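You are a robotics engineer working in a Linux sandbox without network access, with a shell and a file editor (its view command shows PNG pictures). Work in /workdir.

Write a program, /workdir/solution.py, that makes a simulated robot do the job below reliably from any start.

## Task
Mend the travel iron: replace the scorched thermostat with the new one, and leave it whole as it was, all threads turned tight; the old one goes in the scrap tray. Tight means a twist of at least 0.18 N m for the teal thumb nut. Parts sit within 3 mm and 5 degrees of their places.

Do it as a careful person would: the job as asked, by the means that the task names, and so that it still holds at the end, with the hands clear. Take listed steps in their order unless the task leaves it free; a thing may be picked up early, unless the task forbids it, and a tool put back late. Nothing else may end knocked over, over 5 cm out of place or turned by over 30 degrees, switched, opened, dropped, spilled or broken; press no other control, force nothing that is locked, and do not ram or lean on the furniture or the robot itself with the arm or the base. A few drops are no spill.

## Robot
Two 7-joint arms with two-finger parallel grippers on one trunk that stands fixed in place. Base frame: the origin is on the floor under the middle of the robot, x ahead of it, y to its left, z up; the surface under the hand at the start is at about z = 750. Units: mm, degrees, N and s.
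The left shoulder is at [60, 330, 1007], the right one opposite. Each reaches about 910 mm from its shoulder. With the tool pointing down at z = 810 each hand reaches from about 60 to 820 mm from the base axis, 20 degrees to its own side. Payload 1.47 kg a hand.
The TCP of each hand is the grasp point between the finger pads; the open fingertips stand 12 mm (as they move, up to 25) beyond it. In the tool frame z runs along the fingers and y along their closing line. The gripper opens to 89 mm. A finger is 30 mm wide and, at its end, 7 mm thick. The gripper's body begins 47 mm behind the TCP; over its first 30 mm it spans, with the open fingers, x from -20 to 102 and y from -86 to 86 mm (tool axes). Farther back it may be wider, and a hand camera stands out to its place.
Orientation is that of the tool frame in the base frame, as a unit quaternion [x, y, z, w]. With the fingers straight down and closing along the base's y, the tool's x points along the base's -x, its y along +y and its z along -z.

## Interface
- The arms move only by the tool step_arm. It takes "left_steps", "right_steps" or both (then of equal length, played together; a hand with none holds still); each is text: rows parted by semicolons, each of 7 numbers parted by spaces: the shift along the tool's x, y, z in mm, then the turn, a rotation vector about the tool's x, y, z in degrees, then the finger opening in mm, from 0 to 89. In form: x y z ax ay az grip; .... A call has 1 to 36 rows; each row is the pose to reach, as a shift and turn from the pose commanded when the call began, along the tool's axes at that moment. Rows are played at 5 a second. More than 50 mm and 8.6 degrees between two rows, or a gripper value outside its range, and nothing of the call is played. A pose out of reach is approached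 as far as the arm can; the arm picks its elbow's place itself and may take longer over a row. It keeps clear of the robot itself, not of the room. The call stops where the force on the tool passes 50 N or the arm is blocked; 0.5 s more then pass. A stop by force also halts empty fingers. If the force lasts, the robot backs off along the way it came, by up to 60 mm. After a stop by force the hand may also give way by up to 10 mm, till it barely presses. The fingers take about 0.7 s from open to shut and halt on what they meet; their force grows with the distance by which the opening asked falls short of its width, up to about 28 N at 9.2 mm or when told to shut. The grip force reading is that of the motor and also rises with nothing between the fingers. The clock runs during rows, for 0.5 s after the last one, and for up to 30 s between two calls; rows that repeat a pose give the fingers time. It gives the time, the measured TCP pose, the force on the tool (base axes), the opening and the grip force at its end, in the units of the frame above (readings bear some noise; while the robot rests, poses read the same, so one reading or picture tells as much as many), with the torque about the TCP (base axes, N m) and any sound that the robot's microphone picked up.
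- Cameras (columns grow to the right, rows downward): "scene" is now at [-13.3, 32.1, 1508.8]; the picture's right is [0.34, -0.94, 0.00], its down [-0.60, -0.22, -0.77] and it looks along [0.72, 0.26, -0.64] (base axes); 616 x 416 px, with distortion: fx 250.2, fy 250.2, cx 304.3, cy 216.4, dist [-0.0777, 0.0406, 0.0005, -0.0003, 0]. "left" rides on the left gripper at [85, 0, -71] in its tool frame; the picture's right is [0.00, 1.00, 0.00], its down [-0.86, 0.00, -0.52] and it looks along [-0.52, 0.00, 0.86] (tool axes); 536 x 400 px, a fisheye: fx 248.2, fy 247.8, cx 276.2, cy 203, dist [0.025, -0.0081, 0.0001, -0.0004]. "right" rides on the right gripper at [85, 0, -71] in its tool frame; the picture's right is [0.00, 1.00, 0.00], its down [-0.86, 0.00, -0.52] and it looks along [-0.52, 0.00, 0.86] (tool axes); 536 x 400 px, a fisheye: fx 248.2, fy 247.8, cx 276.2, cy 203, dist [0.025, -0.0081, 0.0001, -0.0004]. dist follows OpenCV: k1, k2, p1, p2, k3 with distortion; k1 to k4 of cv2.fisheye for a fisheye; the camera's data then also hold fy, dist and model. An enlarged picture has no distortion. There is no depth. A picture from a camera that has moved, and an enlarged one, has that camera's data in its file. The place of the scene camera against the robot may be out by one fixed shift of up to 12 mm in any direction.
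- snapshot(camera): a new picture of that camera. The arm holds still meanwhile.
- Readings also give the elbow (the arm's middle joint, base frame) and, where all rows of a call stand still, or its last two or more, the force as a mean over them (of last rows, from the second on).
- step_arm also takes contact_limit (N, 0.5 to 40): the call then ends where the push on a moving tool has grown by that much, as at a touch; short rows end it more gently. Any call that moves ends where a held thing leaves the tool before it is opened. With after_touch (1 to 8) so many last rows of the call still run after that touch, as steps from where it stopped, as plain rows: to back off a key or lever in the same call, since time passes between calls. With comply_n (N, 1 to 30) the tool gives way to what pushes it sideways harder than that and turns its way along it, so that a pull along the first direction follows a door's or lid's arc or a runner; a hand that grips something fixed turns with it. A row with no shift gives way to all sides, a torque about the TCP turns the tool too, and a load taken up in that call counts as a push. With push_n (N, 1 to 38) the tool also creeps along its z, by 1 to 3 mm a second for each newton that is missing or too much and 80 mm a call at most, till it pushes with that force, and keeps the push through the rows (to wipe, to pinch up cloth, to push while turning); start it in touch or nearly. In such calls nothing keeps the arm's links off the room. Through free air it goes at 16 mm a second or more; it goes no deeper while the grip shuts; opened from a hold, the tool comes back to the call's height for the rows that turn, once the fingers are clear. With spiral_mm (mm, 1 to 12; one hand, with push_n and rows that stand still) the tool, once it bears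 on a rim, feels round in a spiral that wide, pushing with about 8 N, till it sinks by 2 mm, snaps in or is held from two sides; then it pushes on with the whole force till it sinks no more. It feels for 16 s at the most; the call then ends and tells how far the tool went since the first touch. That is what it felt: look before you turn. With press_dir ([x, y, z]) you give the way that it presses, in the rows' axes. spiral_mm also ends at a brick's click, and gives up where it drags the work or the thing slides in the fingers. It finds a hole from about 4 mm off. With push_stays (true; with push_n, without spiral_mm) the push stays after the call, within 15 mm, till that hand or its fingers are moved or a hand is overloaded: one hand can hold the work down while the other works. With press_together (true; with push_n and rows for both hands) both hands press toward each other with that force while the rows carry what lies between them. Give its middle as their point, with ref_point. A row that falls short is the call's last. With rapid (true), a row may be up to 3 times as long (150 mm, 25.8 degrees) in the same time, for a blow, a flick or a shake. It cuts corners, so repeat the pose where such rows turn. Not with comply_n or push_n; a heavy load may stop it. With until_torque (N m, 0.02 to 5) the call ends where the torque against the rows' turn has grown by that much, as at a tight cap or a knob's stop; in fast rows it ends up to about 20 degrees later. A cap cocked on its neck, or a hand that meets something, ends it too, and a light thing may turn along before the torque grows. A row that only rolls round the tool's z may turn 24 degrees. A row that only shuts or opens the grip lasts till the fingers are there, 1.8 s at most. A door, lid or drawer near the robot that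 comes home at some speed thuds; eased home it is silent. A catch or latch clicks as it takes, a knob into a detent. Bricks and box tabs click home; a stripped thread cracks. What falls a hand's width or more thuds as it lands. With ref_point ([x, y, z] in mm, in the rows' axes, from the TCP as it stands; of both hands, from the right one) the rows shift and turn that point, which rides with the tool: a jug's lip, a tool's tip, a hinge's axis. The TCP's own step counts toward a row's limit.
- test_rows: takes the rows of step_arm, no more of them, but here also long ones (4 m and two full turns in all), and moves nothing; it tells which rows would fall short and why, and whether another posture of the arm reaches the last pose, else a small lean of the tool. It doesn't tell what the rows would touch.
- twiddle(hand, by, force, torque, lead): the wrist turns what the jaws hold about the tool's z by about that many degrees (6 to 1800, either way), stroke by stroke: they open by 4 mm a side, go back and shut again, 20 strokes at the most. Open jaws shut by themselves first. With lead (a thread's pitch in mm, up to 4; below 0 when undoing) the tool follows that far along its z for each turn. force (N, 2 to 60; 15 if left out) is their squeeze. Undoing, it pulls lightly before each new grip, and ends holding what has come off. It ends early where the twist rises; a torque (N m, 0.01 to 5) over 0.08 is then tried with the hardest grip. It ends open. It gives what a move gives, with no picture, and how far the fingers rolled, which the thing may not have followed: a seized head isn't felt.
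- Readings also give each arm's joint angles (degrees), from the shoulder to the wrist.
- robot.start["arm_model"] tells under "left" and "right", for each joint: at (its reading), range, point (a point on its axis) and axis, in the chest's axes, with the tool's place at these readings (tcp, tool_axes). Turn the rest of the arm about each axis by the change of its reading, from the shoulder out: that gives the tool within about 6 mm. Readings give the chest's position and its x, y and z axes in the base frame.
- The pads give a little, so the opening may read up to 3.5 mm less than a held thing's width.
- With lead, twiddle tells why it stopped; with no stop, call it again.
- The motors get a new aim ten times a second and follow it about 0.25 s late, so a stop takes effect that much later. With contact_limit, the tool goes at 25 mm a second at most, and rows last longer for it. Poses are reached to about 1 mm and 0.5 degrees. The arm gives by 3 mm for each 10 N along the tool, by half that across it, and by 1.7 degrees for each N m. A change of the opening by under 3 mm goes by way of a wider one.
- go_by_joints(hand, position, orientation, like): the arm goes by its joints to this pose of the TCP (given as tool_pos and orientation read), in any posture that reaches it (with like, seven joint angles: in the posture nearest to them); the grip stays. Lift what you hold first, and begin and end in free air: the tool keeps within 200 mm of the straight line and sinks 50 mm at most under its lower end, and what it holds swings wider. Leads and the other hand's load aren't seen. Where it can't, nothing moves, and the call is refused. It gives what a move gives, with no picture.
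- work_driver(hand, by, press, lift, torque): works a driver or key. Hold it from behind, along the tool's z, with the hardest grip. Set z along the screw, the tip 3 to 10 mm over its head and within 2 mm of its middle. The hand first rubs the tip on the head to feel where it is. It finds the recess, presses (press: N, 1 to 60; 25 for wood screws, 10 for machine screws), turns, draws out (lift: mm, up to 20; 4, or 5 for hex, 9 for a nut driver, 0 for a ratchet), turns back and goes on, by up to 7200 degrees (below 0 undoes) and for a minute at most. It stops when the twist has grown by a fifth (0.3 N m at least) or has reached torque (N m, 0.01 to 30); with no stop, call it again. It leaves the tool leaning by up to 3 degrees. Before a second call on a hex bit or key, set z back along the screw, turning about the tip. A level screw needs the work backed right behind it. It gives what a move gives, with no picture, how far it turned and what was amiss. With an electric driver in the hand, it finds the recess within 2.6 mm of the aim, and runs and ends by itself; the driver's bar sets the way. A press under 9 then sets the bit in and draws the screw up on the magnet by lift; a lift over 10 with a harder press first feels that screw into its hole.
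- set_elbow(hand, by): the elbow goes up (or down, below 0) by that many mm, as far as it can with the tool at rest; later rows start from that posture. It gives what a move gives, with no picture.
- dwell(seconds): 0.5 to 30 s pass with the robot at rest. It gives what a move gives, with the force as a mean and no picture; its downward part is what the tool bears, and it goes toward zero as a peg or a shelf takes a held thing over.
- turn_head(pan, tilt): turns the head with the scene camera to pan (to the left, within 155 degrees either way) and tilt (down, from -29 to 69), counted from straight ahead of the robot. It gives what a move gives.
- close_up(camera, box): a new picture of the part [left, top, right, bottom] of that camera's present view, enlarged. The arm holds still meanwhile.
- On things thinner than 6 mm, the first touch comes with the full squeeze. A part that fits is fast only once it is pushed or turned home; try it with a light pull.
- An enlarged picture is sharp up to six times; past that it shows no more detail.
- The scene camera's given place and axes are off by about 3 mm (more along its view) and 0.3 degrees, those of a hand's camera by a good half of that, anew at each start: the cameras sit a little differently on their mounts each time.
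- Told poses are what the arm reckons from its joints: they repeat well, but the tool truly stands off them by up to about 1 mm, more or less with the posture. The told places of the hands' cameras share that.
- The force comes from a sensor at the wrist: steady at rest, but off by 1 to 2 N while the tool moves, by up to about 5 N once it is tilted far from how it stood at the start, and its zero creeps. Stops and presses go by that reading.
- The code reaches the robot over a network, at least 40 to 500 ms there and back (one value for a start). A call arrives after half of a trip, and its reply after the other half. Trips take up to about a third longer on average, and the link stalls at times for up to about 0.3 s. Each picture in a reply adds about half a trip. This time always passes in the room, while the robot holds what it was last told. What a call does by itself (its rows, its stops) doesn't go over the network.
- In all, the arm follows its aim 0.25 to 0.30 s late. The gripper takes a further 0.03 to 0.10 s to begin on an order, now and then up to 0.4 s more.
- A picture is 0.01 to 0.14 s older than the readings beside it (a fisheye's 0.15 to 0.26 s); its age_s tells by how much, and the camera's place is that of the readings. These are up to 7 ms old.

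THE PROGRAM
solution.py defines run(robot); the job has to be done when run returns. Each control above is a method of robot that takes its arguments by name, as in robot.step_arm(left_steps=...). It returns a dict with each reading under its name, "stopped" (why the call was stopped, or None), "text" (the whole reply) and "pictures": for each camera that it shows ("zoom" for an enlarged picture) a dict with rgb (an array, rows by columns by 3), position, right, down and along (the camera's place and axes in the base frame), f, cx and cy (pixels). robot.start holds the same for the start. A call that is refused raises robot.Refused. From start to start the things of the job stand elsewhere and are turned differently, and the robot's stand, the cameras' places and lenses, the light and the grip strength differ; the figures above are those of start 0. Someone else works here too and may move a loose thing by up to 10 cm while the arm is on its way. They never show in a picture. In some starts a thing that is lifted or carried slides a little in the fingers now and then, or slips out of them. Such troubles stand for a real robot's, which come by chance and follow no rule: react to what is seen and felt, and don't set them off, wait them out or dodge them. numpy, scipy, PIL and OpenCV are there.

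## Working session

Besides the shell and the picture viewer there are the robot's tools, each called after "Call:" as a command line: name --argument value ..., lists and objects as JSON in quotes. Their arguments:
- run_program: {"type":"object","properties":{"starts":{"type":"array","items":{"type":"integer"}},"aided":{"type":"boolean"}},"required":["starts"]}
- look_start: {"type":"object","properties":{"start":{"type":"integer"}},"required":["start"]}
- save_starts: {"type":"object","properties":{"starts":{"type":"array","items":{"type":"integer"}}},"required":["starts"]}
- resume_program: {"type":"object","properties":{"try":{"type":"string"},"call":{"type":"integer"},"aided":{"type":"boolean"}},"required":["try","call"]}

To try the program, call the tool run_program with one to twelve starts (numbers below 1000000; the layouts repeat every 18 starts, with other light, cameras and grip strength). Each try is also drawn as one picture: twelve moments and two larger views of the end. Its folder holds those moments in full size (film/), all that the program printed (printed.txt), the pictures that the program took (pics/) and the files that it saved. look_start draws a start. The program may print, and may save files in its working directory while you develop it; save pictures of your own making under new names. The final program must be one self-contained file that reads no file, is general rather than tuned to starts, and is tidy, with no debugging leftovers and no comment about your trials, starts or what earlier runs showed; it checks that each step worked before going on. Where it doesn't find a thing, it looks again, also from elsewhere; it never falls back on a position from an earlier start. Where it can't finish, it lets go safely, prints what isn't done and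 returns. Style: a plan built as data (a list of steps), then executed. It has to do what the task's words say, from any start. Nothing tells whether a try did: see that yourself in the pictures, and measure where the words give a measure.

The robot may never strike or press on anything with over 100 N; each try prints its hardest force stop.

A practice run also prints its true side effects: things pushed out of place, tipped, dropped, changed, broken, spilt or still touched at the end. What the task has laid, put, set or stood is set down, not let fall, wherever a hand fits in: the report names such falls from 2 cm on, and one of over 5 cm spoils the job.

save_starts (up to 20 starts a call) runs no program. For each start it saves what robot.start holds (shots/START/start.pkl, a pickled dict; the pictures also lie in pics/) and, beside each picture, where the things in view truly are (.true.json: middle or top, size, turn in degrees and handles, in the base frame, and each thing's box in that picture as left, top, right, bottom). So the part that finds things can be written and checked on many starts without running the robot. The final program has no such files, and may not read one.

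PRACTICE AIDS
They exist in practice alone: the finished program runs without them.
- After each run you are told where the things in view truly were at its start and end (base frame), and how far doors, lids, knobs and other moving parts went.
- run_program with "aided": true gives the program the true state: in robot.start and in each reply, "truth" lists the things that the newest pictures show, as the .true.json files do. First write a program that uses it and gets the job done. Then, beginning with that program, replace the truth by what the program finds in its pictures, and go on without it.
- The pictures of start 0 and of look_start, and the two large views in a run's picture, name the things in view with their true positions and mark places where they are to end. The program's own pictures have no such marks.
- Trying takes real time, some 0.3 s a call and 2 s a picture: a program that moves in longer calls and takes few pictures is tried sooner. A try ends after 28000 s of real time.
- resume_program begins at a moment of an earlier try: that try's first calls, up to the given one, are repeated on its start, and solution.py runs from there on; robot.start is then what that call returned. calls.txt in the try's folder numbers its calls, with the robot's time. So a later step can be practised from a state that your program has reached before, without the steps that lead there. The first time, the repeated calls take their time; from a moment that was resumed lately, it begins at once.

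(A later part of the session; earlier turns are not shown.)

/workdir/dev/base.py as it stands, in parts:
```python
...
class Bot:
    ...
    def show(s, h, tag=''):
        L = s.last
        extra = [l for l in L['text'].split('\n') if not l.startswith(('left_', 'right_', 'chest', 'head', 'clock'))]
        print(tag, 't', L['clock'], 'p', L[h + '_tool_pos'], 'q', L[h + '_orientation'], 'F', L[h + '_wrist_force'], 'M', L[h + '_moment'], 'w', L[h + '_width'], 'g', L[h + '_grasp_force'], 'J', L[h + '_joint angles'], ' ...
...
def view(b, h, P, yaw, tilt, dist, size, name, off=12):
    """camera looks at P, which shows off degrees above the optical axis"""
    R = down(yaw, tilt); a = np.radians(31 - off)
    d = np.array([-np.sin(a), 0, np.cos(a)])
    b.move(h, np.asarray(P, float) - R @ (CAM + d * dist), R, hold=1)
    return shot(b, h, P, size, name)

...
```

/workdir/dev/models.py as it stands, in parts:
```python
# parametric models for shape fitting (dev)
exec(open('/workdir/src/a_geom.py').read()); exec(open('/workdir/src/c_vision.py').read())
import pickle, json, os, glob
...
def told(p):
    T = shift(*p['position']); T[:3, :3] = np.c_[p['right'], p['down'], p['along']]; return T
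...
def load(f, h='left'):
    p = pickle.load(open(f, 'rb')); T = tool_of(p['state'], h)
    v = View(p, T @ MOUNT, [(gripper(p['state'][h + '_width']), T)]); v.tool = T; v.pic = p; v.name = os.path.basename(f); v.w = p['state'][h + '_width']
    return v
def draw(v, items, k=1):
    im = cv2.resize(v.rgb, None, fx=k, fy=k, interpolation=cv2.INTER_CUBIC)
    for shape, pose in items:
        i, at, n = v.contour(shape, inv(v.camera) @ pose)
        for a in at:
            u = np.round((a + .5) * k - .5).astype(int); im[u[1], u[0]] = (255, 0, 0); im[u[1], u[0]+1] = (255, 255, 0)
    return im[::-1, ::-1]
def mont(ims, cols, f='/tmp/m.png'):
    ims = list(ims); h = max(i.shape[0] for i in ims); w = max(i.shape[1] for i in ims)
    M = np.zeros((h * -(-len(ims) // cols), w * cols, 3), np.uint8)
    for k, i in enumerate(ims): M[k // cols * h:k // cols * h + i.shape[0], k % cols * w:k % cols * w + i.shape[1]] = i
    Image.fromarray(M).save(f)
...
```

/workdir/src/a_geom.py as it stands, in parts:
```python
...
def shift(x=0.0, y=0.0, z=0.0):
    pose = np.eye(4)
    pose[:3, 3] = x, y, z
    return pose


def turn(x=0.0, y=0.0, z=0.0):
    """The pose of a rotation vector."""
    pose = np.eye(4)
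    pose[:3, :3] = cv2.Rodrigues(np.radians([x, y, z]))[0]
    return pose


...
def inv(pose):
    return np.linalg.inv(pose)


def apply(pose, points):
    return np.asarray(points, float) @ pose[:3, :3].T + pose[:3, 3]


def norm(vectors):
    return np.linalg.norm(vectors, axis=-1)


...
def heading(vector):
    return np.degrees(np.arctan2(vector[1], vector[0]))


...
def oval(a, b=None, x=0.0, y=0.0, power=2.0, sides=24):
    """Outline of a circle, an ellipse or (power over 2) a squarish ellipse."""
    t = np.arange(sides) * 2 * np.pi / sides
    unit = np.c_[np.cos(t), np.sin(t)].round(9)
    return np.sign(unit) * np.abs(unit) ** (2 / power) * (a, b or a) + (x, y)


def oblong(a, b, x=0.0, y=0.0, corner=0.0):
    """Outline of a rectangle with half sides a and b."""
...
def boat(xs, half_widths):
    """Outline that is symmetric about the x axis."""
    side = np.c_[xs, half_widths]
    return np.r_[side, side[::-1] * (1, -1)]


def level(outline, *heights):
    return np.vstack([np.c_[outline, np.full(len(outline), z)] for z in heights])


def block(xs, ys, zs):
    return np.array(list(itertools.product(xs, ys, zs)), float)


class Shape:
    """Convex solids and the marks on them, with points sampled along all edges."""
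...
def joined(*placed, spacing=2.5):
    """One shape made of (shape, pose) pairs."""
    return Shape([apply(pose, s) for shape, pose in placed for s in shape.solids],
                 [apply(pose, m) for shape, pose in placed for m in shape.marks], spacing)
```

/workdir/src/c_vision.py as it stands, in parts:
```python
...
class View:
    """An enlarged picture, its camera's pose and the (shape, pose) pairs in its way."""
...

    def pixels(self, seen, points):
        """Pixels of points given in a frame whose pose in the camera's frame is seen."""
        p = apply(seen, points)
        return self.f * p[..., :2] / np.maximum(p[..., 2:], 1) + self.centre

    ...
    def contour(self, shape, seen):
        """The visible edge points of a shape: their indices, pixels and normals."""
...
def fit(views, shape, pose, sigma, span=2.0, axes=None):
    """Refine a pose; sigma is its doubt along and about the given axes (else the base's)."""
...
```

View /tmp/m.png

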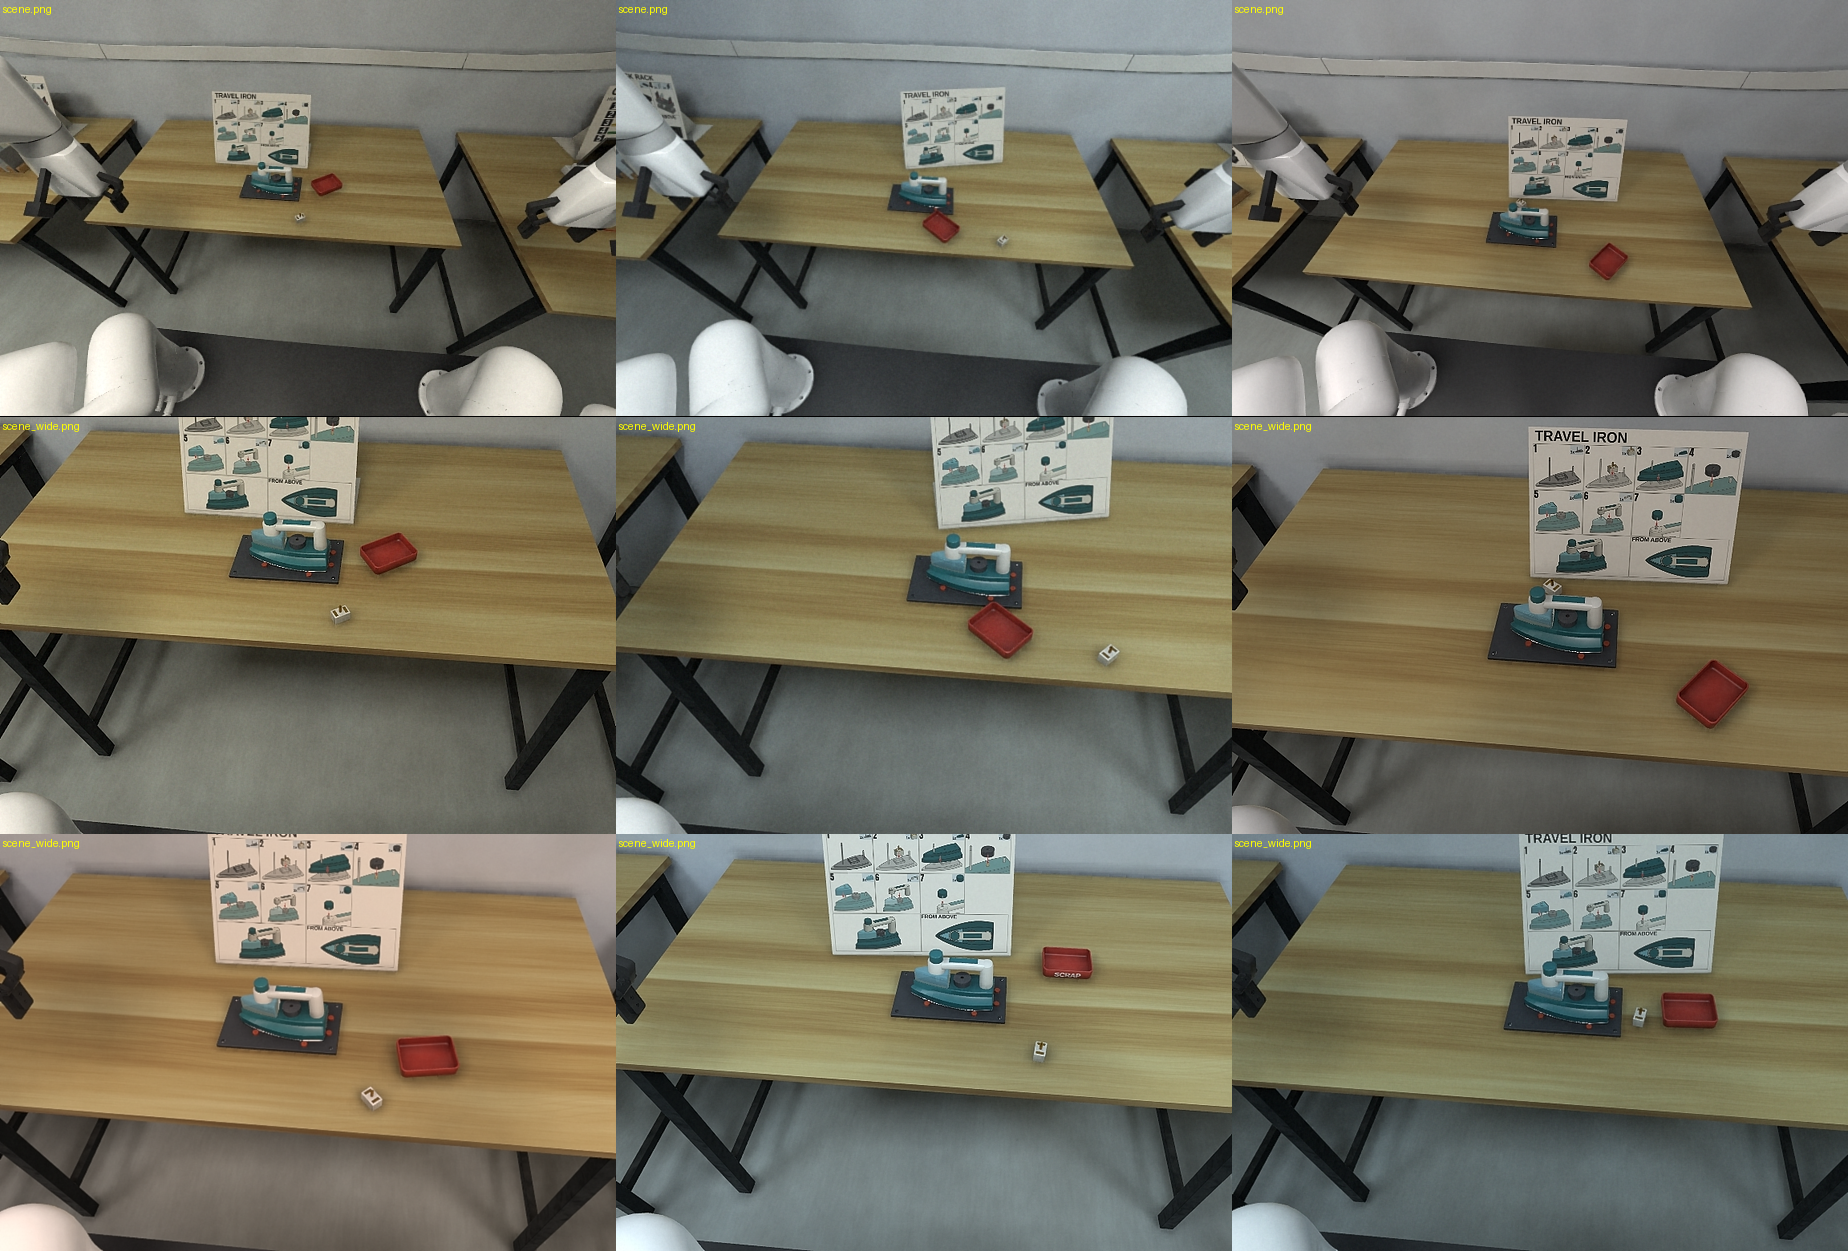

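```bash
cd /workdir && cat runs/009_start3/printed.txt | cut -c1-900; python - <<'E'
import pickle
s=pickle.load(open('shots/0/start.pkl','rb'))
print(s.keys()); print(s['arm_model']['left']); print({k:(v if k!='rgb' else v.shape) for k,v in s['pictures']['left'].items()}); print({k:(v if k!='rgb' else v.shape) for k,v in s['pictures']['scene'].items()})
for k in range(1,18,2):
    s=pickle.load(open(f'shots/{k}/start.pkl','rb')); print(s['chest position'], s['left_tool_pos'], s['right_tool_pos'], s['pictures']['left']['f'], s['pictures']['left']['rgb'].shape,s['pictures']['scene']['f'], s['pictures']['scene']['rgb'].shape, s['pictures']['scene'].get('model'), s['pictures']['left'].get('model'))
E
grep -i -n "thread\|rolled" runs/003_start0/printed.txt | cut -c1-700 | tail -4
```

```text
start [0.  0.1 0.1] [ 0.16 -0.    0.  ] [-0.1, -0.3, 0.3] | 
[640, 180, 930] [ 0.4 -0.5  0.4] [0.24 0.08 0.08] [0.7, -0.3, 0.4] | again [-0.4 -0.4  0. ] [ 0.16 -0.    0.08] [0.3, 0.1, 0.6] | again [-0.4 -0.3  0.1] [ 0.16 -0.    0.08] [0.2, 0.0, 0.5] | +.5x [ 0.1 -0.3 -0.1] [0.08 0.08 0.08] [0.3, 0.0, 0.4] | +.5y [0.  0.5 0. ] [ 0.16 -0.    0.08] [0.0, -0.3, 0.4] | down [ 0.3  0.2 -0.1] [0.08 0.08 0.08] [0.4, -0.5, 0.7] | 
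[500, 450, 900] [-0.2 -0.3  0.3] [0. 0. 0.] [0.3, -0.3, 0.4] | again [-0.3  0.   0.1] [ 0.16 -0.    0.  ] [0.3, -0.1, 0.5] | again [-0.3  0.   0.1] [ 0.16 -0.    0.  ] [0.2, -0.4, 0.5] | +.5x [0.2 0.  0. ] [0.08 0.08 0.16] [0.4, -0.4, 0.6] | +.5y [ 0.2 -0.4  0. ] [ 0.16 -0.    0.  ] [0.4, -0.4, 0.6] | down [ 0.4 -0.5  0.2] [0.08 0.08 0.16] [0.2, -0.2, 0.5] | 
[700, 300, 900] [ 0.1 -0.6  0. ] [0.24 0.08 0.08] [0.3, -0.3, 0.4] | again [-0.1 -0.3  0.1] [ 0.16 -0.    0.08] [0.3, -0.3, 0.1] | again [-0.2 -0.3  0.1] [ 0.16 -0.    0.08] [0.4, -0.1, 0.1] | +.5x [ 0.  -0.1 -0.4] [0.08 0.08 0.08] [0.2, -0.2, 0.3] | +.5y [ 0.1 -0.6 -0.1] [ 0.16 -0.    0.08] [0.3, -0.4, 0.3] | down [ 0.2  0.3 -0.6] [0.08 0.08 0.08] [0.5, 0.0, 0.3] | 
[500, 400, 800] [-0.6  0.2 -0.1] [ 0.08 -0.08  0.  ] [0.2, 0.1, 0.4] | again [-0.3 -0.1  0. ] [ 0.16 -0.    0.08] [0.0, -0.1, 0.4] | again [-0.3 -0.1  0. ] [ 0.16 -0.    0.08] [0.2, 0.0, 0.5] | +.5x [ 0.2 -0.1  0.1] [0.08 0.08 0.16] [0.4, -0.3, 0.4] | +.5y [ 0.1 -0.6  0. ] [ 0.16 -0.    0.16] [0.3, -0.3, 0.5] | down [-0.5 -0.1 -0.4] [0.08 0.08 0.16] [0.0, 0.0, 0.6] | 
stopped in row 17 (left hand): the force on the tool changed by as much as was asked; the commanded pose now lies on the row's line, as far along as the tool got [500.7, 400.8, 774.6]
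touch [0.2 0.3 0. ] [ 0.16 -0.    0.16] [0.3, 0.0, 0.6] | again [0.2 0.3 0. ] [ 0.16 -0.    0.16] [0.3, -0.2, 0.5] | up [-0.3 -0.1  0.2] [ 0.16 -0.    0.16] [0.1, 0.0, 0.3] | again [0.3 0.1 0.1] [ 0.16 -0.    0.16] [0.1, 0.1, 0.4] | 
stopped in row 8 (left hand): the force on the tool changed by as much as was asked; the commanded pose now lies on the row's line, as far along as the tool got [500.1, 400.5, 774.8]
touch [-0.4  0.   0. ] [0.08 0.08 0.  ] [-0.1, -0.4, 1.0] | again [-0.4  0.   0. ] [ 0.16 -0.    0.  ] [0.0, -0.4, 0.9] | up [-0.1 -0.2  0. ] [ 0.16 -0.    0.  ] [0.2, -0.1, 0.4] | again [-0.3 -0.1  0.2] [ 0.16 -0.    0.16] [0.2, -0.1, 0.4] | 
stopped in row 5 (left hand): the force on the tool changed by as much as was asked; the commanded pose now lies on the row's line, as far along as the tool got [500.6, 400.6, 775.0]
touch [0.1 0.1 0. ] [0.08 0.08 0.  ] [-0.2, -0.3, 0.8] | again [0.1 0.  0. ] [ 0.16 -0.    0.  ] [0.1, -0.3, 0.8] | up [-0.4  0.  -0.5] [ 0.16 -0.    0.16] [0.3, 0.0, 0.2] | again [-0.1  0.  -0.4] [ 0.16 -0.    0.16] [0.3, 0.0, 0.0] | 
stopped in row 12 (left hand): the force on the tool changed by as much as was asked; the commanded pose now lies on the row's line, as far along as the tool got [501.2, 400.4, 774.9]
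touch [ 0.7 -0.1  0. ] [ 0.16 -0.    0.16] [0.3, -0.3, 0.4] | again [-0.6 -0.2 -0.1] [ 0.16 -0.    0.16] [0.3, -0.4, 0.5] | up [-0.3  0.  -0.4] [0.08 0.08 0.16] [0.0, -0.2, 0.4] | again [ 0.1  0.  -0.4] [ 0.16 -0.    0.  ] [0.1, -0.1, 0.5] | 
dict_keys(['stopped', 'text', 'clock', 'left_tool_pos', 'left_orientation', 'left_wrist_force', 'left_moment', 'left_width', 'left_grasp_force', 'left_joint angles', 'left_elbow', 'right_tool_pos', 'right_orientation', 'right_wrist_force', 'right_moment', 'right_width', 'right_grasp_force', 'right_joint angles', 'right_elbow', 'chest position', 'chest axes', 'head pan, tilt', 'pictures', 'arm_model'])
{'at': [83.01, -43.23, -45.51, 120.66, -29.17, 92.3, -134.76], 'range': [[-175.0, 175.0], [-116.0, 118.0], [-175.0, 175.0], [-3.0, 181.0], [-175.0, 175.0], [-95.0, 178.0], [-175.0, 175.0]], 'point': [[60.0, 330.0, 0.0], [60.0, 330.0, 0.0], [35.6, 529.2, 213.5], [76.0, 507.1, 238.7], [342.4, 293.4, 320.4], [342.4, 293.4, 320.4], [395.9, 239.3, 223.5]], 'axis': [[0.0, 0.0, -1.0], [0.9926, 0.1217, 0.0], [0.0834, -0.6798, -0.7286], [0.6324, 0.6012, -0.4886], [-0.705, 0.708, -0.0413], [0.7087, 0.7055, -0.0017], [0.0004, 0.0021, 1.0]], 'slides': [False, False, False, False, False, False, False], 'tcp': [395.9, 239.0, 73.7], 'tool_axes': [[-1.0, -0.002, 0.0004], [-0.002, 1.0, -0.0021], [-0.0004, -0.0021, -1.0]]}
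{'position': array([ 310. ,  238. , 1150.8]), 'right': array([-0.0022,  1.    , -0.0018]), 'down': array([0.857 , 0.0027, 0.5153]), 'along': array([ 5.153e-01, -3.000e-04, -8.570e-01]), 'f': 248.2, 'cx': 276.2, 'cy': 203.0, 'fy': 247.8, 'dist': array([ 0.025 , -0.0081,  0.0001, -0.0004]), 'model': 'fisheye', 'age_s': 0.158, 'rgb': (400, 536, 3)}
{'position': array([ -13.3,   32.1, 1508.8]), 'right': array([ 0.3396, -0.9406,  0.    ]), 'down': array([-0.6027, -0.2176, -0.7678]), 'along': array([ 0.7221,  0.2607, -0.6407]), 'f': 250.2, 'cx': 304.3, 'cy': 216.4, 'fy': 250.2, 'dist': array([-0.0777,  0.0406,  0.0005, -0.0003,  0.    ]), 'model': 'radial', 'age_s': 0.046, 'rgb': (416, 616, 3)}
[-0.0, 0.1, 1006.9] [403.0, 227.6, 1062.1] [376.4, -108.4, 1083.5] 248.2 (400, 536, 3) 259.6 (416, 616, 3) radial fisheye
[-0.0, -0.1, 1007.0] [347.8, 179.6, 1117.1] [383.3, -80.8, 1127.5] 248.2 (400, 536, 3) 298.7 (416, 616, 3) radial fisheye
[0.1, 0.2, 1007.0] [381.9, 261.4, 1074.3] [376.2, -108.4, 1089.7] 248.2 (400, 536, 3) 336.3 (416, 616, 3) radial fisheye
[-0.2, -0.2, 1007.1] [390.7, 248.2, 1059.8] [373.3, -117.3, 1135.4] 248.2 (400, 536, 3) 322.6 (416, 616, 3) radial fisheye
[-0.3, 0.0, 1006.8] [363.8, 145.2, 1102.9] [366.4, -138.2, 1094.3] 248.2 (400, 536, 3) 270.3 (416, 616, 3) radial fisheye
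[-0.2, -0.0, 1007.0] [338.6, 195.2, 1134.7] [381.4, -89.3, 1125.2] 248.2 (400, 536, 3) 266.0 (416, 616, 3) radial fisheye
[-0.1, 0.1, 1007.0] [422.6, 189.3, 1055.2] [358.8, -157.3, 1112.5] 248.2 (400, 536, 3) 271.0 (416, 616, 3) radial fisheye
[-0.2, 0.1, 1006.9] [358.4, 157.7, 1142.7] [359.7, -154.2, 1100.6] 248.2 (400, 536, 3) 308.0 (416, 616, 3) radial fisheye
[-0.0, 0.0, 1007.1] [421.4, 191.5, 1073.5] [430.5, -168.7, 1074.2] 248.2 (400, 536, 3) 259.8 (416, 616, 3) radial fisheye
26:tw t 238.6 p [644.0, 181.4, 894.7] q [0.705, 0.709, -0.009, -0.007] F [-0.1, 0.1, 0.4] M [-0.03, -0.02, -0.01] w 39.9 g 0.1 J [150.7, -48.5, -116.4, 85.1, -43.3, 74.9, 129.0] stop None ['fingers rolled: -360.0', 'strokes: 3']
27:{'stopped': None, 'clock': 238.6, 'head pan, tilt': [19.9, 39.8], 'fingers rolled': -360.0, 'strokes': 3, 'pictures': {}}
29:tw t 256.0 p [643.0, 181.8, 901.1] q [0.496, 0.868, -0.008, -0.008] F [0.3, 0.1, 0.1] M [-0.03, 0.03, -0.01] w 26.4 g 28.4 J [152.4, -45.1, -120.4, 85.4, -38.8, 73.4, 157.0] stop it has come off its thread and is still held ['fingers rolled: -210.0', 'strokes: 2', 'stopped: it has come off its thread and is still held']
30:{'stopped': 'it has come off its thread and is still held', 'clock': 256.0, 'head pan, tilt': [19.9, 39.8], 'fingers rolled': -210.0, 'strokes': 2, 'pictures': {}}
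```

```bash
cd /workdir && cat > src/b_shapes.py <<'E'


# ---------------------------------------------------------------- the things
# The iron's frame lies on the table under the soleplate's middle, x toward the nose.
# A part's frame lies in its underside, on the axis of its stud or spindle.

def iron_outline(rear, nose, half_widths, corner=1.5):
    xs = [rear, rear + corner, -60, -35, -10, 15, 40, 62, nose - 3, nose]
    return boat(xs, [half_widths[0] - corner, *half_widths, 1])


def pin(x, foot, top, point):
    return np.r_[level(oval(3, x=x, sides=12), foot, top - point),
                 level(oval(1.7, x=x, sides=12), top)]


def hole(radius, x, z):
    return level(oval(radius, x=x, sides=16), z)


def plate_shape():
    buttons = [level(oval(5.7, x=x, y=side * y, sides=16), 7.7, 12.9)
               for x, y in [(50.6, 31.7), (-51.5, 52.9), (-96.9, 20.2)] for side in (1, -1)]
    screws = [level(oval(3.8, x=x, y=y, sides=12), 8.2) for x, y in oblong(108.3, 57.2, 3)]
    return Shape([level(oblong(119.5, 67.8, 3), 0, 7.7), *buttons], screws, 3.0)


def soleplate_shape():
    sole = iron_outline(-89.6, 89.5, [41.5, 44.8, 45.3, 42.2, 36.6, 28.2, 19.0, 5.1])
    heater = iron_outline(-80.6, 73.6, [33.2, 35.5, 36.0, 32.8, 26.8, 18.2, 8.2, 3.7], 2.5)
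    return Shape([level(sole, 8, 13.1), level(heater, 13.1, 20), level(oblong(21.1, 15.4, -22), 20, 25.8),
                  pin(30, 20, 119, 1.5), pin(-72, 20, 59.6, 3)])


def thermostat_shape():
    body = np.r_[level(oblong(17, 11, corner=1.2), 0.5, 19.7), level(oblong(16.3, 10.3), 0, 20.4)]
    return Shape([body, pin(0, 20.4, 39.1, 3)], [level(oblong(3.1, 8.1, x), 20.7) for x in (11, -11)], 1.5)


def skirt_shape():
    hem = iron_outline(-88.8, 88.2, [40.8, 44.2, 44.6, 41.5, 35.7, 27.4, 17.9, 5.2])
    waist = iron_outline(-87.4, 80.8, [25.1, 26.4, 26.7, 24.6, 21.0, 15.7, 9.0, 2.7])
    deck = (waist + (10, 0)) * (0.9885, 0.966) - (10, 0)
    return Shape([np.r_[level(hem, 0, 14.7), level(waist, 21.6)], np.r_[level(waist, 21.6, 34.3), level(deck, 35.2)]],
                 [hole(3.4, 30, 35.2), hole(3.9, -22, 35.2), hole(3.4, -72, 35.2)])


def wheel_shape():
    return Shape([level(oval(18.1, sides=32), 0, 14)], [hole(3.5, 0, 14)], 1.5)


def tank_shape():
    wall = boat([-24.9, -23.9, -21.9, 0, 15, 30, 45.1, 47.6], [19.4, 21.2, 21.9, 17.3, 13.4, 8.9, 3.4, 0.8])
    lid = boat([-22.1, -21.1, -20.5, 0, 15, 30, 42.2, 44.7], [18.0, 18.4, 19.1, 14.4, 10.6, 6.1, 1.7, 0.2])
    return Shape([np.r_[level(wall, 0, 26.4), level(lid, 31.9)]], [hole(3.6, 0, 31.9)], 1.5)


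def handle_shape():
    boss = np.r_[level(oval(18.1, 15.3, power=2.3), 32), level(oval(17.5, 14.8, power=2.3), 56.7),
                 level(oval(15.2, 12.5, power=2.3), 60)]
    leg = np.r_[level(oval(14.2, 16.0, -102.2, power=2.3), 0), level(oval(13.1, 15.2, -102.3, power=2.3), 49.2),
                level(oval(9.8, 12.1, -101.1, power=2.3), 60)]
    bar = np.roll(level(oblong(12.5, 8.4, 0, 51.5, corner=5.9), -98, -6), 1, axis=1)
    return Shape([boss, leg, bar], [hole(3.4, 0, 60), level(oblong(29.2, 7, -54.9), 60.5)])


def nut_shape():
    return Shape([np.r_[level(oval(13.65), 0, 15.9), level(oval(12.1), 17.4)]], spacing=1.5)


def tray_shape():
    return Shape([level(oblong(55, 40, corner=9), 0, 25)], [level(oblong(52, 37, corner=6), 25)], 3.0)


PLATE_SHAPE = plate_shape()
FINGER = Shape([block([-15.2, 15.2], [0, 7.15], [-30, -0.9]), block([-15, 15], [7.15, 10.2], [-30, -18.6])], spacing=1.5)
E
cat > dev/col.py <<'E'
exec(open('/workdir/dev/models.py').read()); exec(open('/workdir/src/b_shapes.py').read())
def woodref(rgb):
    r,g,b=np.moveaxis(rgb+4,2,0)
    m=(np.log(r/g)>-.12)&(np.log(r/g)<.5)&(np.log(b/g)<-.2)&(g>50)
    return np.median((rgb+4)[m],0), m.mean()
def sil(v,shape,pose,er=2):
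    m=np.zeros(v.rgb.shape[:2],np.uint8)
    for s in shape.solids: cv2.fillConvexPoly(m,cv2.convexHull(v.pixels(inv(v.camera)@pose,s).round().astype(np.int32)),1)
    return cv2.erode(m,np.ones((2*er+1,)*2))>0
def stat(tag,v,m):
    w,sh=woodref(v.smooth); L=np.log((v.smooth+4)/w); q=np.c_[L[m][:,0]-L[m][:,1],L[m][:,2]-L[m][:,1],L[m][:,1]]
    print('%-26s wood u %.2f v %.2f sh %.2f'%(tag,np.log(w[0]/w[1]),np.log(w[2]/w[1]),sh),'| u',np.percentile(q[:,0],[10,50,90]),'v',np.percentile(q[:,1],[10,50,90]),'l',np.percentile(q[:,2],[10,50,90]))
m0,P,F=pickle.load(open('/workdir/dev/fit1.pkl','rb'))
R6='/workdir/runs/006_start0/'
for n,S,T in (('iron_bare',soleplate_shape(),F[0]),('iron_bare',plate_shape(),F[0]),('skirt',skirt_shape(),F[1]),('tank',tank_shape(),F[2]),('handle',handle_shape(),F[3]),('wheel',wheel_shape(),F[4]),('nut',nut_shape(),F[5]),('scorched',thermostat_shape(),F[6])):
    for k in (0,2):
        v=load(R6+'%s%d.pkl'%(n,k)); stat(n,v,sil(v,S,T,6))
for st,X,Y in ((1,743,202),(13,693,52),(17,543,102),(5,593,202),(9,693,102),(6,643,102)):
    D='/workdir/runs/007_start%d/'%st; I=shift(X,Y,750)@turn(z=90)
    p=pickle.load(open(D+'scene_wide.pkl','rb')); v=View(p,told(p))
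    T={t['name']:t for t in p['truth'] if 'centre' in t}
    stat('%d wood'%st,v,sil(v,Shape([block([-220,100],[150,600],[0,1])]),shift(X,Y,750)))
    for n,S in (('scrap tray',tray_shape()),('new thermostat',thermostat_shape())):
        if n in T: stat(n,v,sil(v,S,shift(*T[n]['centre'][:2],750)@turn(z=T[n]['yaw']),1))
    for n,S,T in (('handle',handle_shape(),shift(30,0,48)),('nut',nut_shape(),shift(30,0,108)),('plate',Shape([block([-110,110],[52,62],[7,8])]),np.eye(4))): stat(n,v,sil(v,S,I@T,1))
E
python dev/col.py
```

```text
iron_bare                  wood u 0.09 v -0.33 sh 0.54 | u [-0.17 -0.16 -0.15] v [0.38 0.39 0.4 ] l [-0.44  0.04  0.17]
iron_bare                  wood u 0.08 v -0.34 sh 0.47 | u [-0.18 -0.16 -0.15] v [0.4  0.41 0.43] l [-0.39 -0.14 -0.05]
iron_bare                  wood u 0.09 v -0.33 sh 0.54 | u [-0.19 -0.17 -0.15] v [0.38 0.41 0.44] l [-0.71 -0.56  0.11]
iron_bare                  wood u 0.08 v -0.34 sh 0.47 | u [-0.19 -0.17 -0.15] v [0.4  0.43 0.46] l [-0.86 -0.63 -0.08]
skirt                      wood u 0.10 v -0.36 sh 0.64 | u [-0.88 -0.76 -0.67] v [0.39 0.46 0.48] l [-0.55 -0.1  -0.02]
skirt                      wood u 0.08 v -0.31 sh 0.71 | u [-0.85 -0.8  -0.59] v [0.39 0.42 0.43] l [-0.51 -0.13 -0.05]
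tank                       wood u 0.07 v -0.33 sh 0.59 | u [-0.44 -0.4  -0.34] v [0.41 0.44 0.45] l [-0.16  0.01  0.13]
tank                       wood u 0.08 v -0.29 sh 0.70 | u [-0.45 -0.42 -0.3 ] v [0.33 0.4  0.41] l [-0.13  0.17  0.2 ]
handle                     wood u 0.06 v -0.30 sh 0.78 | u [-0.11 -0.09 -0.08] v [0.27 0.31 0.33] l [-0.01  0.29  0.47]
handle                     wood u 0.07 v -0.34 sh 0.75 | u [-0.83 -0.12 -0.11] v [0.33 0.36 0.46] l [-0.2   0.3   0.48]
wheel                      wood u 0.08 v -0.33 sh 0.80 | u [-0.17 -0.15 -0.09] v [0.31 0.43 0.45] l [-0.97 -0.45 -0.38]
wheel                      wood u 0.07 v -0.30 sh 0.73 | u [-0.16 -0.14 -0.07] v [0.22 0.39 0.41] l [-0.91 -0.37 -0.31]
nut                        wood u 0.06 v -0.32 sh 0.85 | u [-0.81 -0.69 -0.53] v [0.31 0.4  0.44] l [-0.75 -0.38 -0.2 ]
nut                        wood u 0.06 v -0.28 sh 0.83 | u [-0.8  -0.66 -0.38] v [0.23 0.39 0.4 ] l [-0.74 -0.28 -0.03]
scorched                   wood u 0.07 v -0.34 sh 0.87 | u [0.1  0.15 0.19] v [-0.1   0.1   0.17] l [-1.18 -0.92 -0.6 ]
scorched                   wood u 0.07 v -0.29 sh 0.84 | u [0.1  0.14 0.21] v [-0.14  0.08  0.16] l [-1.35 -0.9  -0.62]
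1 wood                     wood u 0.15 v -0.45 sh 0.39 | u [-0.05 -0.01  0.04] v [-0.04 -0.    0.06] l [-0.04  0.03  0.19]
new thermostat             wood u 0.15 v -0.45 sh 0.39 | u [-0.1  -0.08 -0.02] v [0.07 0.25 0.32] l [-0.19 -0.02  0.35]
handle                     wood u 0.15 v -0.45 sh 0.39 | u [-0.6  -0.13 -0.1 ] v [0.3  0.35 0.41] l [-0.23  0.3   0.52]
nut                        wood u 0.15 v -0.45 sh 0.39 | u [-0.8  -0.7  -0.18] v [0.35 0.4  0.44] l [-0.49 -0.17  0.2 ]
plate                      wood u 0.15 v -0.45 sh 0.39 | u [-0.18 -0.17 -0.13] v [0.41 0.43 0.45] l [-0.83 -0.75 -0.68]
13 wood                    wood u 0.09 v -0.37 sh 0.42 | u [-0.05 -0.01  0.03] v [-0.05 -0.01  0.05] l [-0.15 -0.01  0.15]
new thermostat             wood u 0.09 v -0.37 sh 0.42 | u [-0.11 -0.07 -0.04] v [0.06 0.23 0.32] l [-0.09  0.19  0.39]
handle                     wood u 0.09 v -0.37 sh 0.42 | u [-0.63 -0.14 -0.06] v [0.14 0.35 0.42] l [-0.2   0.28  0.53]
nut                        wood u 0.09 v -0.37 sh 0.42 | u [-0.8  -0.36 -0.02] v [0.   0.35 0.44] l [-0.23 -0.09  0.07]
plate                      wood u 0.09 v -0.37 sh 0.42 | u [-0.2  -0.18  0.01] v [0.35 0.44 0.45] l [-1.   -0.83 -0.74]
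17 wood                    wood u 0.14 v -0.40 sh 0.51 | u [-0.04  0.    0.04] v [-0.04 -0.01  0.05] l [-0.05  0.06  0.21]
scrap tray                 wood u 0.14 v -0.40 sh 0.51 | u [0.58 0.82 0.97] v [0.1  0.26 0.28] l [-1.28 -0.95 -0.71]
new thermostat             wood u 0.14 v -0.40 sh 0.51 | u [-0.11 -0.08  0.02] v [0.03 0.27 0.32] l [-0.28  0.01  0.29]
handle                     wood u 0.14 v -0.40 sh 0.51 | u [-0.77 -0.14 -0.12] v [0.33 0.36 0.44] l [-0.32  0.23  0.46]
nut                        wood u 0.14 v -0.40 sh 0.51 | u [-0.81 -0.72 -0.33] v [0.29 0.42 0.45] l [-0.5  -0.29 -0.23]
plate                      wood u 0.14 v -0.40 sh 0.51 | u [-0.18 -0.16 -0.12] v [0.43 0.44 0.46] l [-1.09 -0.93 -0.79]
5 wood                     wood u 0.21 v -0.42 sh 0.48 | u [-0.05  0.    0.04] v [-0.05 -0.01  0.05] l [-0.17 -0.03  0.15]
new thermostat             wood u 0.21 v -0.42 sh 0.48 | u [-0.11 -0.07 -0.01] v [0.02 0.23 0.32] l [-0.18 -0.04  0.36]
handle                     wood u 0.21 v -0.42 sh 0.48 | u [-0.57 -0.13 -0.12] v [0.32 0.34 0.41] l [-0.35  0.24  0.46]
nut                        wood u 0.21 v -0.42 sh 0.48 | u [-0.8  -0.48  0.  ] v [0.05 0.36 0.43] l [-0.4  -0.18  0.16]
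plate                      wood u 0.21 v -0.42 sh 0.48 | u [-0.15 -0.14 -0.1 ] v [0.36 0.41 0.42] l [-0.84 -0.78 -0.71]
9 wood                     wood u 0.05 v -0.34 sh 0.41 | u [-0.04 -0.    0.04] v [-0.04 -0.    0.05] l [-0.1   0.01  0.15]
new thermostat             wood u 0.05 v -0.34 sh 0.41 | u [-0.09 -0.06  0.02] v [0.03 0.22 0.29] l [-0.3  -0.02  0.25]
handle                     wood u 0.05 v -0.34 sh 0.41 | u [-0.71 -0.13 -0.11] v [0.29 0.34 0.42] l [-0.27  0.27  0.47]
nut                        wood u 0.05 v -0.34 sh 0.41 | u [-0.81 -0.71 -0.13] v [0.32 0.41 0.44] l [-0.4  -0.18  0.3 ]
plate                      wood u 0.05 v -0.34 sh 0.41 | u [-0.18 -0.17 -0.14] v [0.41 0.43 0.44] l [-1.01 -0.88 -0.73]
6 wood                     wood u 0.03 v -0.33 sh 0.42 | u [-0.05 -0.01  0.04] v [-0.04 -0.    0.05] l [-0.15  0.02  0.19]
new thermostat             wood u 0.03 v -0.33 sh 0.42 | u [-0.1  -0.07  0.04] v [-0.02  0.26  0.3 ] l [-0.35 -0.02  0.28]
handle                     wood u 0.03 v -0.33 sh 0.42 | u [-0.47 -0.13 -0.1 ] v [0.28 0.34 0.41] l [-0.42  0.25  0.48]
nut                        wood u 0.03 v -0.33 sh 0.42 | u [-0.81 -0.44 -0.1 ] v [0.33 0.37 0.44] l [-0.42 -0.15  0.39]
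plate                      wood u 0.03 v -0.33 sh 0.42 | u [-0.15 -0.11 -0.02] v [0.14 0.31 0.4 ] l [-1.02 -0.89 -0.78]
```

```bash
cd /workdir && python - <<'E'
s=open('src/c_vision.py').read()
s=s.replace('''    def pixels(self, seen, points):''','''    def coloured(self, colour):
        """Mask of the pixels within a range of redness, blueness and lightness against the wood's."""
        r, g, b = np.log(np.moveaxis(self.smooth, 2, 0) + 4)
        hues = np.dstack([r - g, b - g, g])
        wooden = (abs(r - g - 0.15) < 0.3) & (b - g < -0.2) & (g > 3.9)
        if not wooden.any():
            return wooden
        hues -= np.median(hues[wooden], axis=0)
        low, high = np.transpose(colour)
        return ((hues > low) & (hues < high)).all(2)

    def silhouette(self, shape, pose):
        mask = np.zeros(self.rgb.shape[:2], np.uint8)
        for solid in shape.solids:
            corners = self.pixels(inv(self.camera) @ pose, solid).clip(-9999, 9999)
            cv2.fillConvexPoly(mask, cv2.convexHull(corners.round().astype(np.int32)), 1)
        return mask

    def ground(self, pixels, z):
        """The points at height z that these pixels show."""
        rays = np.insert((pixels - self.centre) / self.f, 2, 1, axis=-1) @ self.camera[:3, :3].T
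        return self.camera[:3, 3] + rays * (z - self.camera[2, 3]) / np.minimum(rays[..., 2:], -0.01)

    def pixels(self, seen, points):''')
s+='''

def blobs(view, shape, colour, pose):
    """Where patches of a colour lie that are about as large as the shape in this pose."""
    mask = view.coloured(colour).astype(np.uint8)
    for other in view.blockers:
        mask[cv2.dilate(view.silhouette(*other), np.ones((5, 5))) > 0] = 0
    mask = cv2.morphologyEx(mask, cv2.MORPH_CLOSE, np.ones((3, 3)))
    _, _, stats, middles = cv2.connectedComponentsWithStats(mask)
    points = view.ground(middles[1:], apply(pose, shape.middle)[2])
    disc = np.pi * (shape.radius * view.f / norm(points - view.camera[:3, 3])) ** 2
    mismatch = abs(np.log(stats[1:, cv2.CC_STAT_AREA] / (0.3 * disc)))
    return [points[k] for k in np.argsort(mismatch) if mismatch[k] < 2.0]


def search(view, shape, poses, reach):
    """Slide each pose level by up to reach mm to where it matches the edges; best first."""
    middle = apply(inv(view.camera) @ poses[0], shape.middle)
    cell = max(0.04 * shape.radius, 1.2)
    shrink = min(middle[2] / (view.f * cell), 1.0)
    tones = cv2.resize(view.tones, None, fx=shrink, fy=shrink, interpolation=cv2.INTER_AREA)
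    down, right = np.gradient(tones, axis=(0, 1))
    slopes = [norm(right * np.cos(t) + down * np.sin(t)) for t in np.arange(12) * np.pi / 12]
    r = int(reach * shrink * view.f / middle[2]) + 1
    maps = []
    for across, along in zip(slopes, np.roll(slopes, 6, 0)):
        edge = np.maximum(across - 1.5 * along - 1.0, 0)
        maps.append(np.pad(cv2.GaussianBlur(edge / (edge + 5), (0, 0), 0.8), r + 1))
    matches = []
    for pose in poses:
        seen = inv(view.camera) @ pose
        index, at, normals = view.contour(shape, seen)
        score = np.zeros((2 * r + 1, 2 * r + 1), np.float32)
        directions = np.round(np.arctan2(normals[:, 1], normals[:, 0]) * 12 / np.pi).astype(int) % 12
        for (u, v), k, weight in zip((at * shrink).astype(int) + 1, directions, shape.weights[index]):
            score += weight * maps[k][v:v + 2 * r + 1, u:u + 2 * r + 1]
        _, best, _, where = cv2.minMaxLoc(score)
        start = apply(pose, shape.middle)
        end = view.ground(view.pixels(seen, shape.middle) + (np.array(where) - r) / shrink, start[2])
        matches.append((best / (shape.weights[index].sum() + 15), shift(*end - start) @ pose))
    return [pose for _, pose in sorted(matches, key=lambda match: -match[0])]
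'''
open('src/c_vision.py','w').write(s)
E
cat >> src/b_shapes.py <<'E'

# Ranges of redness, blueness and lightness (logarithms), against the table's wood.
WOOD = (-0.12, 0.14), (-0.3, 0.15), (-0.9, 0.6)
TEAL = (-3.0, -0.45), (0.15, 1.0), (-1.5, 0.5)
BLUE = (-0.65, -0.24), (0.2, 0.8), (-0.5, 0.8)
WHITE = (-0.24, 0.03), (0.15, 0.7), (-0.3, 1.2)
GREY = (-0.3, -0.03), (0.2, 0.8), (-1.5, -0.2)
BROWN = (0.04, 0.4), (-0.3, 0.35), (-2.0, -0.45)
RED = (0.42, 3.0), (-0.3, 0.7), (-2.0, 0.2)
E
cat > dev/t1.py <<'E'
exec(open('/workdir/dev/models.py').read()); exec(open('/workdir/src/b_shapes.py').read())
import time
W=joined((PLATE_SHAPE,np.eye(4)),(soleplate_shape(),np.eye(4)),(skirt_shape(),shift(z=13)),(wheel_shape(),shift(-22,0,48)),(tank_shape(),shift(30,0,48)),(handle_shape(),shift(30,0,48)),(nut_shape(),shift(30,0,108)))
ims=[]
for st,X,Y in ((1,743,202),(13,693,52),(17,543,102),(5,593,202),(9,693,102),(6,643,102)):
    D='/workdir/runs/007_start%d/'%st; known=[]
    L=lambda n:(lambda p:View(p,told(p),known))(pickle.load(open(D+n+'.pkl','rb')))
    T={t['name']:t for t in pickle.load(open(D+'scene.pkl','rb'))['truth'] if 'centre' in t}
    for n,S,C,per,tn in (('iron',W,GREY,360,'teal iron skirt'),('tray',tray_shape(),RED,180,'scrap tray'),('thermostat',thermostat_shape(),WHITE,180,'new thermostat')):
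        v=L('scene_wide'); B=[b for b in blobs(v,S,C,shift(z=750)) if 300<b[0]<900 and abs(b[1])<600]
        t=T.get(tn,{'centre':[0,0],'yaw':0})
        print(st,n,np.round(B)[:4,:2].tolist() if B else B,'true',t['centre'],t['yaw'])
        if not B: continue
        z=L('scene_'+n) if os.path.exists(D+'scene_'+n+'.pkl') else v
        t0=time.time()
        c=search(z,S,[shift(*B[0][:2],750)@turn(z=a) for a in range(0,per,10)],.6*S.radius+10)
        r=[fit([z],S,p,[5,5,.1,.1,.1,8],4) for p in c[:3]]
        print('    ',[(p[:2,3].round(1).tolist(),round(heading(p[:,0]),1),round(q,2)) for p,q in r],round(time.time()-t0,1), 'neg',[round(fit([z],S,shift(*d)@r[0][0],[5,5,.1,.1,.1,8],4)[1],2) for d in ((25,0,0),(0,-30,0),(-50,20,0))])
        p=max(r,key=lambda x:x[1])[0]; ims.append(draw(z,[(S,p)])[::-1,::-1]); known.append((S,p))
mont(ims[6:12],3)
E
python dev/t1.py
```

```text
1 iron [[386.0, 495.0], [661.0, 202.0], [343.0, -12.0]] true [743.0, 202.0, 780.0] -90.0
     [([506.2, 668.0], np.float64(0.0), 0.0), ([506.2, 668.0], np.float64(10.0), 0.0), ([506.2, 668.1], np.float64(20.0), 0.0)] 0.7 neg [0.0, 0.0, 0.0]
1 tray [[772.0, -14.0]] true [0, 0] 0
     [([773.2, -14.0], np.float64(123.2), np.float64(0.88)), ([773.0, -14.0], np.float64(123.9), np.float64(0.87)), ([773.0, -13.9], np.float64(122.6), np.float64(0.89))] 0.2 neg [np.float64(0.36), np.float64(0.52), np.float64(0.44)]
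1 thermostat [[576.0, 76.0], [744.0, -495.0]] true [583.0, 71.0, 770.0] 122.0
     [([584.1, 75.9], np.float64(122.5), np.float64(0.99)), ([584.1, 75.9], np.float64(122.5), np.float64(0.99)), ([584.1, 75.9], np.float64(122.4), np.float64(0.99))] 0.1 neg [np.float64(0.21), np.float64(0.2), np.float64(0.1)]
13 iron [[608.0, 76.0]] true [693.0, 52.0, 780.0] -90.0
     [([685.9, 61.4], np.float64(90.0), np.float64(0.91)), ([688.8, 60.5], np.float64(98.1), np.float64(0.39)), ([688.7, 60.5], np.float64(80.8), np.float64(0.31))] 0.8 neg [np.float64(0.31), np.float64(0.31), np.float64(0.19)]
13 tray [[549.0, -14.0]] true [0, 0] 0
     [([550.8, -12.7], np.float64(49.6), np.float64(0.67)), ([551.3, -12.3], np.float64(44.8), np.float64(0.41)), ([547.1, -12.4], np.float64(59.9), np.float64(0.34))] 0.1 neg [np.float64(0.39), np.float64(0.16), np.float64(0.12)]
13 thermostat [[506.0, -214.0]] true [518.0, -227.0, 770.0] 135.0
     [([511.0, -217.6], np.float64(135.0), np.float64(0.99)), ([511.0, -217.6], np.float64(135.1), np.float64(0.99)), ([511.0, -217.6], np.float64(135.0), np.float64(0.99))] 0.1 neg [np.float64(0.13), np.float64(0.11), np.float64(0.14)]
17 iron [[471.0, 107.0]] true [543.0, 102.0, 780.0] -90.0
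     [([537.9, 101.8], np.float64(90.6), np.float64(0.66)), ([541.9, 102.4], np.float64(98.9), np.float64(0.34)), ([533.7, 102.0], np.float64(81.7), np.float64(0.31))] 0.9 neg [np.float64(0.28), np.float64(0.39), np.float64(0.15)]
17 tray [[425.0, -187.0]] true [430.0, -183.0, 762.0] 139.0
     [([424.6, -187.0], np.float64(139.0), np.float64(0.52)), ([425.1, -188.1], np.float64(134.6), np.float64(0.39)), ([422.7, -190.7], np.float64(148.6), np.float64(0.33))] 0.1 neg [np.float64(0.15), np.float64(0.13), np.float64(0.11)]
17 thermostat [] true [655.0, 124.0, 770.0] 55.0
5 iron [[527.0, 193.0], [770.0, -480.0]] true [593.0, 202.0, 780.0] -90.0
     [([599.5, 194.7], np.float64(89.7), np.float64(0.83)), ([600.4, 199.9], np.float64(98.5), np.float64(0.24)), ([600.9, 194.2], np.float64(82.3), np.float64(0.29))] 0.9 neg [np.float64(0.27), np.float64(0.32), np.float64(0.14)]
5 tray [[536.0, -96.0]] true [0, 0] 0
     [([534.0, -95.8], np.float64(99.1), np.float64(0.69)), ([536.2, -96.0], np.float64(95.2), np.float64(0.46)), ([530.8, -96.1], np.float64(107.3), np.float64(0.34))] 0.1 neg [np.float64(0.27), np.float64(0.2), np.float64(0.06)]
5 thermostat [[428.0, 5.0]] true [426.0, 11.0, 770.0] 41.0
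     [([433.0, 4.3], np.float64(41.1), np.float64(1.0)), ([433.0, 4.3], np.float64(41.2), np.float64(1.0)), ([433.0, 4.3], np.float64(41.1), np.float64(1.0))] 0.1 neg [np.float64(0.15), np.float64(0.08), np.float64(0.02)]
9 iron [[610.0, 102.0], [325.0, 83.0]] true [693.0, 102.0, 780.0] -90.0
     [([689.1, 95.6], np.float64(90.0), np.float64(0.91)), ([697.6, 95.7], np.float64(98.7), np.float64(0.37)), ([696.8, 99.3], np.float64(81.2), np.float64(0.25))] 0.8 neg [np.float64(0.31), np.float64(0.38), np.float64(0.19)]
9 tray [[812.0, -156.0]] true [0, 0] 0
     [([809.1, -155.2], np.float64(89.8), np.float64(0.77)), ([808.7, -155.2], np.float64(91.0), np.float64(0.77)), ([809.1, -154.7], np.float64(88.9), np.float64(0.77))] 0.2 neg [np.float64(0.37), np.float64(0.44), np.float64(0.4)]
9 thermostat [[540.0, -88.0]] true [552.0, -85.0, 770.0] 171.0
     [([548.8, -90.3], np.float64(171.1), np.float64(0.99)), ([548.8, -90.3], np.float64(-8.9), np.float64(0.99)), ([548.8, -90.4], np.float64(171.1), np.float64(0.99))] 0.1 neg [np.float64(0.2), np.float64(0.23), np.float64(0.11)]
6 iron [[325.0, 435.0], [578.0, 102.0]] true [643.0, 102.0, 780.0] -90.0
     [([439.0, 601.3], np.float64(0.0), 0.0), ([439.0, 601.4], np.float64(10.0), 0.0), ([439.0, 601.4], np.float64(20.0), 0.0)] 0.6 neg [0.0, 0.0, 0.0]
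6 tray [[663.0, -160.0]] true [0, 0] 0
     [([663.9, -160.4], np.float64(92.5), np.float64(0.87)), ([663.9, -160.5], np.float64(92.7), np.float64(0.86)), ([663.7, -159.9], np.float64(91.6), np.float64(0.86))] 0.2 neg [np.float64(0.53), np.float64(0.49), np.float64(0.41)]
6 thermostat [[628.0, -57.0]] true [624.0, -52.0, 770.0] 168.0
     [([636.2, -58.4], np.float64(168.7), np.float64(0.9)), ([636.2, -58.4], np.float64(168.6), np.float64(0.9)), ([636.2, -58.4], np.float64(-11.3), np.float64(0.9))] 0.1 neg [np.float64(0.24), np.float64(0.16), np.float64(0.25)]
```

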